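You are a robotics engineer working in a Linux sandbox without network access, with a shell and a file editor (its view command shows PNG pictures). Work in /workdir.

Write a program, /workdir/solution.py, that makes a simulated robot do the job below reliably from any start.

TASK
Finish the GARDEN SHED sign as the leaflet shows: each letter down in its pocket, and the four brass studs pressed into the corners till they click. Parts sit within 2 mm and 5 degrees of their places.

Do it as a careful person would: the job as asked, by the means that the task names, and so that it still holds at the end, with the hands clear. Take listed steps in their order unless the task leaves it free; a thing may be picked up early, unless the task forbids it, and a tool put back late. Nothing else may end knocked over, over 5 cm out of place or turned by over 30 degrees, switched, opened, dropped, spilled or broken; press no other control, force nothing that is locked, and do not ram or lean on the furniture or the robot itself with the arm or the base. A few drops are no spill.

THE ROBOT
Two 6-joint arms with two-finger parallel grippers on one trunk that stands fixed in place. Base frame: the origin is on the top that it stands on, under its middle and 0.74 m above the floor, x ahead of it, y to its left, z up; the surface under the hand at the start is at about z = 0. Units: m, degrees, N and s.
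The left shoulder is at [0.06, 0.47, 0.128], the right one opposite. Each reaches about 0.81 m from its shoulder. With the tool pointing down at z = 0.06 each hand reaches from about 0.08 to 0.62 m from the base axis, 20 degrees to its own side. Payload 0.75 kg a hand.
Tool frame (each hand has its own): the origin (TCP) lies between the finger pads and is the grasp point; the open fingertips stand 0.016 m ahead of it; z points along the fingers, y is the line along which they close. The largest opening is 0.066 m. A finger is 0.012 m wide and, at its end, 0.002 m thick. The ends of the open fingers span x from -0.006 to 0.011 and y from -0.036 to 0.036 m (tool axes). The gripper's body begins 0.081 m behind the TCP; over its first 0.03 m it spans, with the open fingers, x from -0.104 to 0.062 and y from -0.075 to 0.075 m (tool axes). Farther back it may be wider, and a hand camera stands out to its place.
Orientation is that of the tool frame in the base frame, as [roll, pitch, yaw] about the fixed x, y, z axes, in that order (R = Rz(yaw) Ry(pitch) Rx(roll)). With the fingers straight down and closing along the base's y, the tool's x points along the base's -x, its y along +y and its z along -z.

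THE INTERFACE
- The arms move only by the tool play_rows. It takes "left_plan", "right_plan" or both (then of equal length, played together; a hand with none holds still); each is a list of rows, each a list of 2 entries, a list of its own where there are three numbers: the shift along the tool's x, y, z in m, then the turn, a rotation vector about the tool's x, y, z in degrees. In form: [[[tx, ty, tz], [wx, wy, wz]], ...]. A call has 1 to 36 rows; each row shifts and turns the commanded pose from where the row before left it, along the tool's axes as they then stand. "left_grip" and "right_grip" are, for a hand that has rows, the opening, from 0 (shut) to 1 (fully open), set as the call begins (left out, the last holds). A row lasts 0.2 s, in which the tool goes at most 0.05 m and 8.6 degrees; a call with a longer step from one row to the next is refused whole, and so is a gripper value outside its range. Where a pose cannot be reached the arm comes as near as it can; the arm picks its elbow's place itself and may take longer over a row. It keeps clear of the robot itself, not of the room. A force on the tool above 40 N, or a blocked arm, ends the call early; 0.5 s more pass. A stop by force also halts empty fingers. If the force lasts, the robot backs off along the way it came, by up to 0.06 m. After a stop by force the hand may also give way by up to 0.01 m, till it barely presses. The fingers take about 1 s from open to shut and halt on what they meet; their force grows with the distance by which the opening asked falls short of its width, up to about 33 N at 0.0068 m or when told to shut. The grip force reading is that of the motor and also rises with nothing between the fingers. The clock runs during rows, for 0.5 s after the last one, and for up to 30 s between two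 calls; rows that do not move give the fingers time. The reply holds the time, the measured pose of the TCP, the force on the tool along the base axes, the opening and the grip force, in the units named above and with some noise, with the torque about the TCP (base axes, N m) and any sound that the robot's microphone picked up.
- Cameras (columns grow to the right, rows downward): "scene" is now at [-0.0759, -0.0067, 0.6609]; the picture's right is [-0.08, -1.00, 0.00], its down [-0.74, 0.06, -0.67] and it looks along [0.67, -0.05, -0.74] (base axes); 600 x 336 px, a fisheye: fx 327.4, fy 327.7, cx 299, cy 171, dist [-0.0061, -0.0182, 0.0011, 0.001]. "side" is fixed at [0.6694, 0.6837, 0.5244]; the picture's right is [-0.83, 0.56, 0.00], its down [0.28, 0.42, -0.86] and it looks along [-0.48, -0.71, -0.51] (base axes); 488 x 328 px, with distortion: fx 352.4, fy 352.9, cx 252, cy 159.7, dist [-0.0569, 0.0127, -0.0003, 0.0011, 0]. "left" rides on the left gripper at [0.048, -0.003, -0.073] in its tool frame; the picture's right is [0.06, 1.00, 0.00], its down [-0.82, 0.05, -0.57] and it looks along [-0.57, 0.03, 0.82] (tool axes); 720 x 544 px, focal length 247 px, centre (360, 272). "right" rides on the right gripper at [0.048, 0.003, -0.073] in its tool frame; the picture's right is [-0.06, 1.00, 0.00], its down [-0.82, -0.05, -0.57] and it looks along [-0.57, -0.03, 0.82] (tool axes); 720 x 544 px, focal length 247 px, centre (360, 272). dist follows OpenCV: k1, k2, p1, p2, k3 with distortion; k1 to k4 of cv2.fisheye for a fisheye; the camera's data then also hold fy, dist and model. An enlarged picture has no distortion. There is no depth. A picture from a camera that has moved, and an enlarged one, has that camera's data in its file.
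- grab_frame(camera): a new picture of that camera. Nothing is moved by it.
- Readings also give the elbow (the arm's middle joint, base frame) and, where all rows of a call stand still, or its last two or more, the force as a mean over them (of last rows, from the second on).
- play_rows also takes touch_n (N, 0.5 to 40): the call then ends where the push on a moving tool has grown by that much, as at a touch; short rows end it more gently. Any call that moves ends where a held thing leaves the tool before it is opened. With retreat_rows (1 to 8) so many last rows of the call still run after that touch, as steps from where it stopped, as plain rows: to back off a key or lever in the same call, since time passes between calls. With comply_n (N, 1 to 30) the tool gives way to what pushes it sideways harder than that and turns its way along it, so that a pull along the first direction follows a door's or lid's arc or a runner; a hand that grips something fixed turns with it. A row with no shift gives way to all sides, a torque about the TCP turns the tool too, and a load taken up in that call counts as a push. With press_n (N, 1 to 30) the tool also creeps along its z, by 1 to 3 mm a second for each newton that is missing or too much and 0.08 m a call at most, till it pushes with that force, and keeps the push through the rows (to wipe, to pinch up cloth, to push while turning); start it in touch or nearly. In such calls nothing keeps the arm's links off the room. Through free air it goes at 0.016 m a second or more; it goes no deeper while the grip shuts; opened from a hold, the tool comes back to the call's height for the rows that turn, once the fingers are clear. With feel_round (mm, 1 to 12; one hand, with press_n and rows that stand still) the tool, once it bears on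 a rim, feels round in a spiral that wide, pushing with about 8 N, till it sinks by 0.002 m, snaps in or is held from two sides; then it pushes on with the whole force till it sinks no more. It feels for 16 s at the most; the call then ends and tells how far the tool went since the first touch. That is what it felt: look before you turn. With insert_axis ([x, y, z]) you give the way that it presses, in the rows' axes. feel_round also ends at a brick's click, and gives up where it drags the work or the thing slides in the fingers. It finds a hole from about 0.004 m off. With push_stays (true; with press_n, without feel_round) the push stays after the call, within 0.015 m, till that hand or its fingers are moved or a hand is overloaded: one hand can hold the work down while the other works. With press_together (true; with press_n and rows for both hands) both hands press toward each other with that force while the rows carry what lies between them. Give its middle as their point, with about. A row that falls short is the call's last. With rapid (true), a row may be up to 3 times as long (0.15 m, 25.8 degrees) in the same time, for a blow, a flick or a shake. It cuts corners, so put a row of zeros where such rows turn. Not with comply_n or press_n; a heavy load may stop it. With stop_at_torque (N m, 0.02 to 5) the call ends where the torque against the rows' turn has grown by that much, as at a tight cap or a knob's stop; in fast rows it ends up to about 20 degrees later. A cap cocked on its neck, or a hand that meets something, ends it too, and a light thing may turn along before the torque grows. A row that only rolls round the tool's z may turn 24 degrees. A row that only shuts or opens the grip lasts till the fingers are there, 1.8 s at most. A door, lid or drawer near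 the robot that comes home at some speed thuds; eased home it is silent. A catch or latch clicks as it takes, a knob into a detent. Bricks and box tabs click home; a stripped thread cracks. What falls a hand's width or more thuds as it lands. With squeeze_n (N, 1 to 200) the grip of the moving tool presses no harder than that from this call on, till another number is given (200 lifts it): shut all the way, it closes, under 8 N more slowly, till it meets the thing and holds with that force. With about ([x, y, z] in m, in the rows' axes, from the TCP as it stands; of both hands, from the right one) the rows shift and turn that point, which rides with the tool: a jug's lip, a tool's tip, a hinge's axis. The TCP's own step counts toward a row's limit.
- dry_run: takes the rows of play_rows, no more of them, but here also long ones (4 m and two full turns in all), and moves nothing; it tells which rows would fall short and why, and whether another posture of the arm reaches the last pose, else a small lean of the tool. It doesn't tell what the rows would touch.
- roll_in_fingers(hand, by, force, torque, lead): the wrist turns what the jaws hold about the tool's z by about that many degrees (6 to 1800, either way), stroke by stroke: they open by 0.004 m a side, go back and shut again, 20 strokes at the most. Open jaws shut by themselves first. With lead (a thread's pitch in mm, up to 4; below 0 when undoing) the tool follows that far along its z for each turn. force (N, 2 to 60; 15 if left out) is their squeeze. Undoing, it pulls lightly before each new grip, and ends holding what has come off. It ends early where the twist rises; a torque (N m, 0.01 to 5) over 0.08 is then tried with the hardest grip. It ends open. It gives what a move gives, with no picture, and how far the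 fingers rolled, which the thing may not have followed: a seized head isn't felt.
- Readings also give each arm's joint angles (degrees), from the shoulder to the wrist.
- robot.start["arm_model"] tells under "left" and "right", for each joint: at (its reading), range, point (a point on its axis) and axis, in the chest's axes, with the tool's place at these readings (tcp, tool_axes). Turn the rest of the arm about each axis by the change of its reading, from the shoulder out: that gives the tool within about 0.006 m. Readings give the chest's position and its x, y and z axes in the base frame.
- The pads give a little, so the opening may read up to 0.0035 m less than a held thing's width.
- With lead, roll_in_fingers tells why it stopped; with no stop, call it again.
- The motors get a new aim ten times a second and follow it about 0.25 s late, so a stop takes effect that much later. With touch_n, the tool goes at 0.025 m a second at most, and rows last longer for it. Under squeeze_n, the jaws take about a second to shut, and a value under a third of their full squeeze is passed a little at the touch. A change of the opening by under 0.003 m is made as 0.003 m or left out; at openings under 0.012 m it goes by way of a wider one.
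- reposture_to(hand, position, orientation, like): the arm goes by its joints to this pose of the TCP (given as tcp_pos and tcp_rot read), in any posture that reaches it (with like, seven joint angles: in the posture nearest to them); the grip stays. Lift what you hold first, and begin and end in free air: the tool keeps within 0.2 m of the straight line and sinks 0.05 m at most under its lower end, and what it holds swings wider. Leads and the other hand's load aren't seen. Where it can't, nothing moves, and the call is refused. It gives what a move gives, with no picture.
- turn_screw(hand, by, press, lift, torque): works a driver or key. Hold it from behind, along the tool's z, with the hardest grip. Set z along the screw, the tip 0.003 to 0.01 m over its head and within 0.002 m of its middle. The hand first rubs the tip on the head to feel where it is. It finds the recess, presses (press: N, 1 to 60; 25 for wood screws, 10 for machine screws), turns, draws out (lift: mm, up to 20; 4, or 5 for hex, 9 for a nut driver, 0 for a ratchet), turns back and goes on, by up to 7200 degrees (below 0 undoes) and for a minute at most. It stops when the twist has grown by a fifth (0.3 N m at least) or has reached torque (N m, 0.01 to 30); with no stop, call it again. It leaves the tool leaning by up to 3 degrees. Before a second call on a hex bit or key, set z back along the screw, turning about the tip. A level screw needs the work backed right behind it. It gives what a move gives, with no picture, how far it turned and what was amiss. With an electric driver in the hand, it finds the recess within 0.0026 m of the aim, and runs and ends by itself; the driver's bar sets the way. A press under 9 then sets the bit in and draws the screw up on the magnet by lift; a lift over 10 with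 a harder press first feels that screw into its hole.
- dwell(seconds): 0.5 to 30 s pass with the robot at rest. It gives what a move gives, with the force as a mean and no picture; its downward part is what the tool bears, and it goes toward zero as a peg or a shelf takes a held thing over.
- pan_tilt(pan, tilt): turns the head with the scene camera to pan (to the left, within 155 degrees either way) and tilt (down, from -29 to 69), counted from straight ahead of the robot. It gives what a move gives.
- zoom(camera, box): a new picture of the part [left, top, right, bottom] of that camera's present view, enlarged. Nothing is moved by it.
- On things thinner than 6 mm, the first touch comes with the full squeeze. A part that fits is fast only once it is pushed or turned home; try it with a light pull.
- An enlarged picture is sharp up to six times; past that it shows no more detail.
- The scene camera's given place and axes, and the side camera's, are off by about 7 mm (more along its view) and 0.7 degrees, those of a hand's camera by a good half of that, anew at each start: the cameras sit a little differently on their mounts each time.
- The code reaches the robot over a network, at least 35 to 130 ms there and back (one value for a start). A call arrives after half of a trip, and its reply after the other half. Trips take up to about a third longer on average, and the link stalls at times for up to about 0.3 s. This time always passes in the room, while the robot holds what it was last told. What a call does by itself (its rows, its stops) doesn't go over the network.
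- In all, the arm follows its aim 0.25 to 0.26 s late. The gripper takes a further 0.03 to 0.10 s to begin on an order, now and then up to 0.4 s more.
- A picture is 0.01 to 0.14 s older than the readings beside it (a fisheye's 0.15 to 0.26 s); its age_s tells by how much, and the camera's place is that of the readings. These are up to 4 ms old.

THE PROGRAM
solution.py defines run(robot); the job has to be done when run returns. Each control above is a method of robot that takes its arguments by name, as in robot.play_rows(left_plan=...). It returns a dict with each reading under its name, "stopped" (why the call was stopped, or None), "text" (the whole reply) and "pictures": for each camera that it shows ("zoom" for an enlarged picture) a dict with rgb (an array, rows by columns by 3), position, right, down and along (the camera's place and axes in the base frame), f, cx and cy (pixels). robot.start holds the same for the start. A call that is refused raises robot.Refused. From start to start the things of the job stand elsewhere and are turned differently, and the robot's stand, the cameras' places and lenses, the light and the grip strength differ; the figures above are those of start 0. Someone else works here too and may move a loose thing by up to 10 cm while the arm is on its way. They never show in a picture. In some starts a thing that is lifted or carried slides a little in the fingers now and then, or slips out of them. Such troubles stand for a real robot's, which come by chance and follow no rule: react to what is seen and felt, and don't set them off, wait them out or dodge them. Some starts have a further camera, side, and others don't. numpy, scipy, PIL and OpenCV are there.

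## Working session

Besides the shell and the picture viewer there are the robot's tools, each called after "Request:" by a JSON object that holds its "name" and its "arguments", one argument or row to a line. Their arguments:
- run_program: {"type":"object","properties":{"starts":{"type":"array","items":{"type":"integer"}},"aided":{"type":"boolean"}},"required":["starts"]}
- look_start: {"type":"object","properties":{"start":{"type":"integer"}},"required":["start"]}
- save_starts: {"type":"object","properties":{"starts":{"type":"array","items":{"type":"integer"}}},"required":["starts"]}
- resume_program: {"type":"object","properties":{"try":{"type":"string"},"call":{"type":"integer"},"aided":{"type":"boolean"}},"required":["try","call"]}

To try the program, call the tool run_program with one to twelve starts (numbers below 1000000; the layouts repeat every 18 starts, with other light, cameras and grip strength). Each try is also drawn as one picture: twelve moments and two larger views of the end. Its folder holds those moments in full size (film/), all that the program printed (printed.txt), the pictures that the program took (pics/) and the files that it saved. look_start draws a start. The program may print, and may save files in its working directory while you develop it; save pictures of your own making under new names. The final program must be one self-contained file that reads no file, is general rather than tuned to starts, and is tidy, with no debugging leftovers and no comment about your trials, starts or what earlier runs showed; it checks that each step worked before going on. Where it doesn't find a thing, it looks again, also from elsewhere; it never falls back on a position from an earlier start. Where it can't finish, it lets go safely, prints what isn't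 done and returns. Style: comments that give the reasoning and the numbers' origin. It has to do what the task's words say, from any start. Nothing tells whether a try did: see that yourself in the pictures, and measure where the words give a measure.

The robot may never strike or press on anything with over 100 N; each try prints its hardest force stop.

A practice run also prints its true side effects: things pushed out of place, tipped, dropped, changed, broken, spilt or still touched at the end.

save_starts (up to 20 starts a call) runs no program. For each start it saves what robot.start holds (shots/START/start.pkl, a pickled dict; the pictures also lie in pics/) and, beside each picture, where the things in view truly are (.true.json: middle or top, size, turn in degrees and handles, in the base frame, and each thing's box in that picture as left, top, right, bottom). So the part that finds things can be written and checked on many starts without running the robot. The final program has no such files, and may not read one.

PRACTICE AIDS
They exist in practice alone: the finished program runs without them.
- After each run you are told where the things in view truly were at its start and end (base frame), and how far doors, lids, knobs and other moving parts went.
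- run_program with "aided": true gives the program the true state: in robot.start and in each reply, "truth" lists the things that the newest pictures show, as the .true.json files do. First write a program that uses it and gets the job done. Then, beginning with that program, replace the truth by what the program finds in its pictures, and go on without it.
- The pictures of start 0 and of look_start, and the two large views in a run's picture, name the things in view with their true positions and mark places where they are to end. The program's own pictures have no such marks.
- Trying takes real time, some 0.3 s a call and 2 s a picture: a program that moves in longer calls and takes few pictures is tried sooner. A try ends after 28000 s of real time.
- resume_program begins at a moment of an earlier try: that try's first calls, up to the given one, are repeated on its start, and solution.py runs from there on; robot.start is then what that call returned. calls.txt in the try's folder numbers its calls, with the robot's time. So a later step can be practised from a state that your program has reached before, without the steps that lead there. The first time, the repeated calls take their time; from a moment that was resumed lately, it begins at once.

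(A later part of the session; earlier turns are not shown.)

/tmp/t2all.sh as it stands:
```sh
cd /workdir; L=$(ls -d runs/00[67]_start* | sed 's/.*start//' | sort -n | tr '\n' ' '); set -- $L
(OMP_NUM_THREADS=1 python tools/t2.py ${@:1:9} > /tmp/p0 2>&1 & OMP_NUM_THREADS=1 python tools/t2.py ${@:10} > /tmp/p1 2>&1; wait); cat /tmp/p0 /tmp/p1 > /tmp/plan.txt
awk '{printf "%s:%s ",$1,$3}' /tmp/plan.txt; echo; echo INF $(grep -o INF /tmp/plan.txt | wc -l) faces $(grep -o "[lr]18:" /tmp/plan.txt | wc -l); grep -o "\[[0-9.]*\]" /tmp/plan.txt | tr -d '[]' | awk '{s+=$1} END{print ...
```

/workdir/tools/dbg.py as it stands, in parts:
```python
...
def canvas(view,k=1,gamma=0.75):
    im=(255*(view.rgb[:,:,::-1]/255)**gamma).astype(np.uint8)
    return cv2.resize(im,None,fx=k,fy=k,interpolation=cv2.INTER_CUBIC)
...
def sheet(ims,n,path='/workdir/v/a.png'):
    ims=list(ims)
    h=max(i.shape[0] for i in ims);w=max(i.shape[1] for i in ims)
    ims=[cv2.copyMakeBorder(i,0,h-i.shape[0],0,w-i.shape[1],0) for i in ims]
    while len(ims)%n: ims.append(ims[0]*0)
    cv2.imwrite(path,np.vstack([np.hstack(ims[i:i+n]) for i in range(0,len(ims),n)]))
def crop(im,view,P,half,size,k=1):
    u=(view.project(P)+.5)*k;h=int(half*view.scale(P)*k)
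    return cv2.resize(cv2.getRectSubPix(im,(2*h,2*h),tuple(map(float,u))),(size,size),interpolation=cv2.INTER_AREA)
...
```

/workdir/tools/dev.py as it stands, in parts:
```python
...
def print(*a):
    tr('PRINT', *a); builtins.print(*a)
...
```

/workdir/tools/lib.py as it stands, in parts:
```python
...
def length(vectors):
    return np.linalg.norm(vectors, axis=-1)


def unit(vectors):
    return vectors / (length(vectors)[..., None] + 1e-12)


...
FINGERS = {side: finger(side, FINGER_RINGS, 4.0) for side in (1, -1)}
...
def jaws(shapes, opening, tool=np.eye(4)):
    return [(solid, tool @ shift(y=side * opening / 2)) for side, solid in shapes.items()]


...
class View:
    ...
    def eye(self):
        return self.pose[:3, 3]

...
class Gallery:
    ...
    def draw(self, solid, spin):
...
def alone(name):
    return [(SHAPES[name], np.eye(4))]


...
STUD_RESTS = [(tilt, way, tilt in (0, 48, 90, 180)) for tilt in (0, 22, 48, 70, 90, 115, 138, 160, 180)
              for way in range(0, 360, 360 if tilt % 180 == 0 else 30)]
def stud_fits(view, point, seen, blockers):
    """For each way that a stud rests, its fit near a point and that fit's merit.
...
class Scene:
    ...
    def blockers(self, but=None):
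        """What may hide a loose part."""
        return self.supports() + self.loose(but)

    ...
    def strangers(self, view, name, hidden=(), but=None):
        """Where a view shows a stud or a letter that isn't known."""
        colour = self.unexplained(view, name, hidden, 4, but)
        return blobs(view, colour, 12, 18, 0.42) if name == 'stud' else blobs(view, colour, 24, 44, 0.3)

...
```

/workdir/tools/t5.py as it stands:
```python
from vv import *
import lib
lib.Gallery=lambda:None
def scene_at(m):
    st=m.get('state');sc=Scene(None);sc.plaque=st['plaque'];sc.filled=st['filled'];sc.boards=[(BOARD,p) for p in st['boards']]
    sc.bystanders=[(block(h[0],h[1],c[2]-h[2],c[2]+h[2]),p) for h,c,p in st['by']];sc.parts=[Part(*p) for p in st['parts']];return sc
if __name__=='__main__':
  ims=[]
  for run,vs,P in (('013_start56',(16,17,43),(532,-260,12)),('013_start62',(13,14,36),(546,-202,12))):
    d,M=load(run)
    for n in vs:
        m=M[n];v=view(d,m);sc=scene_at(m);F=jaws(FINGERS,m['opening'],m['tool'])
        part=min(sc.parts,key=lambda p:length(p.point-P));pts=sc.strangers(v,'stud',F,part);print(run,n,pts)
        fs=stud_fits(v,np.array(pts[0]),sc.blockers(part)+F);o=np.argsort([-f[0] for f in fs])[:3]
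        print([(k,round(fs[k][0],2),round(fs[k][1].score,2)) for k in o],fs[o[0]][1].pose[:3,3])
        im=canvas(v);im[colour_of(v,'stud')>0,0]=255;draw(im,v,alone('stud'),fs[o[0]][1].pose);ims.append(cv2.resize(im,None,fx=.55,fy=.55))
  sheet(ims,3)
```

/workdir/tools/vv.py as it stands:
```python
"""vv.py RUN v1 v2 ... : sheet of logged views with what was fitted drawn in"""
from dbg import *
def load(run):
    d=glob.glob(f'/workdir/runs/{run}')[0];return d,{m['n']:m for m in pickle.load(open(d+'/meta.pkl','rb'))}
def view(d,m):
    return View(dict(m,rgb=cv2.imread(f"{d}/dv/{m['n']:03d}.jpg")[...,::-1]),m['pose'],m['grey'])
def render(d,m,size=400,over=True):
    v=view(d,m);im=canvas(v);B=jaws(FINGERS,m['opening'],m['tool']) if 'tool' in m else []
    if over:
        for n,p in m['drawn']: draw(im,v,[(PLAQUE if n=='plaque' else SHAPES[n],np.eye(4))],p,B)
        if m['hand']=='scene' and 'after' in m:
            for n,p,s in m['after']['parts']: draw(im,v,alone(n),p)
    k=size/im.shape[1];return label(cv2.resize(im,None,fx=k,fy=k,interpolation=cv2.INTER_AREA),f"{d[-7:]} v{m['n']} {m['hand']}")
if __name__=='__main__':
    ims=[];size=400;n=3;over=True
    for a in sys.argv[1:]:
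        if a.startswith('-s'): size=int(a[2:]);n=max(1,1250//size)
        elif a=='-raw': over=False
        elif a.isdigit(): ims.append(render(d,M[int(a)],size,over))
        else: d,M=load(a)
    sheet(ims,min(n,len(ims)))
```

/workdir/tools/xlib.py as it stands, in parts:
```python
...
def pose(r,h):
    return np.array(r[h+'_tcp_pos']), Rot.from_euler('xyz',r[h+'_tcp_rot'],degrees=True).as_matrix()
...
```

```bash
cd /workdir && cat > tools/t25.py <<'EOF'
from t5 import *
ims=[]
for run in ('021_start1005','020_start123'):
    d,M=load(run);P=np.array([481,-203,20.3]);S=[]
    for k in (15,16):
        m=M[k];v=view(d,m);sc=scene_at(m);F=jaws(FINGERS,m['opening'],m['tool']);part=min(sc.parts,key=lambda p:length(p.point-P))
        pt=min(sc.strangers(v,'stud',F,part),key=lambda o:length(o-P));S.append((v,pt,sc.blockers(part)+F))
    across=[np.eye(3)-0.997*np.outer(*[unit(s-v.eye)]*2) for v,s,_ in S]
    point=np.linalg.solve(sum(across),sum(a@s for a,(_,s,_) in zip(across,S)));print(point)
    fs=[stud_fits(v,point,s,b) for v,s,b in S]
    tot=np.array([a[0]+b[0] for a,b in zip(*fs)]);o=list(np.argsort(-tot)[:3])+[0,len(tot)-1]
    for i in o: print(STUD_RESTS[i],[(round(float(f[i][0]),2),round(float(f[i][1].score),2),f[i][1].count,f[i][1].pose[:3,3].round(1)) for f in fs])
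    for (v,_,b),f in zip(S,fs):
        for i in (0,-1):
            im=canvas(v);draw(im,v,alone('stud'),f[i][1].pose);ims.append(crop(im,v,point,22,300))
sheet(ims,4)
EOF
python tools/t25.py
```

```text
[ 481.74 -205.81   15.81]
(48, 30, True) [(0.01, 0.78, 55, array([ 481.7, -204.4,   18. ])), (0.01, 0.74, 56, array([ 480.3, -202.1,   17.1]))]
(22, 120, False) [(-0.1, 0.73, 57, array([ 481.9, -204.7,   18.3])), (0.09, 0.87, 49, array([ 480.4, -202.3,   17.4]))]
(48, 330, True) [(-0.12, 0.64, 71, array([ 481.3, -204.1,   18.7])), (-0.01, 0.67, 74, array([ 481.2, -202.8,   20.1]))]
(0, 0, True) [(0.11, 0.88, 45, array([ 481.4, -204.1,   18.6])), (-0.66, 0.5, 40, array([ 482.4, -204.2,   14.9]))]
(180, 0, True) [(0.11, 0.69, 142, array([ 481.3, -203.9,   19.1])), (-0.31, 0.59, 136, array([ 481.2, -203.3,   16.3]))]
[ 482.64 -194.83   19.7 ]
(22, 300, False) [(0.12, 0.87, 58, array([ 482. , -194.7,   18.8])), (0.21, 0.94, 73, array([ 481.2, -192.9,   20.4]))]
(22, 330, False) [(0.07, 0.77, 64, array([ 481.8, -194.7,   19.1])), (0.21, 0.94, 73, array([ 481. , -193.1,   20.7]))]
(180, 0, True) [(0.06, 0.66, 144, array([ 481.8, -194.3,   20. ])), (0.23, 0.77, 162, array([ 481.6, -193.3,   20.6]))]
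(0, 0, True) [(0.13, 0.91, 50, array([ 481.9, -194.6,   19.4])), (0.15, 0.97, 51, array([ 481.5, -193.4,   20.4]))]
(180, 0, True) [(0.06, 0.66, 144, array([ 481.8, -194.3,   20. ])), (0.23, 0.77, 162, array([ 481.6, -193.3,   20.6]))]
```

View /workdir/v/a.png

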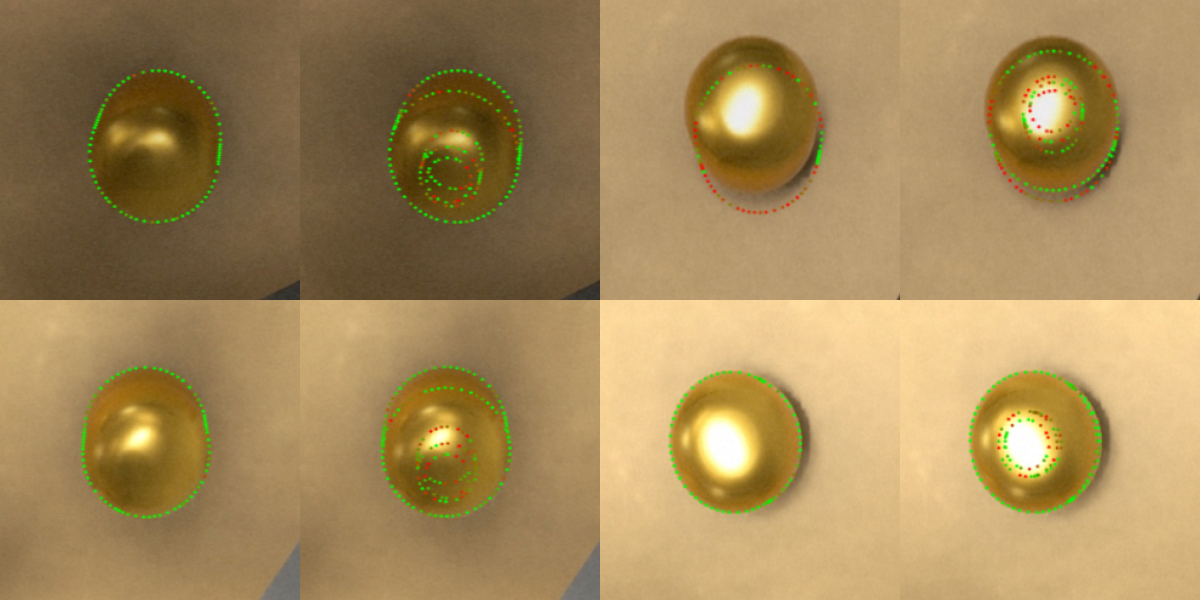

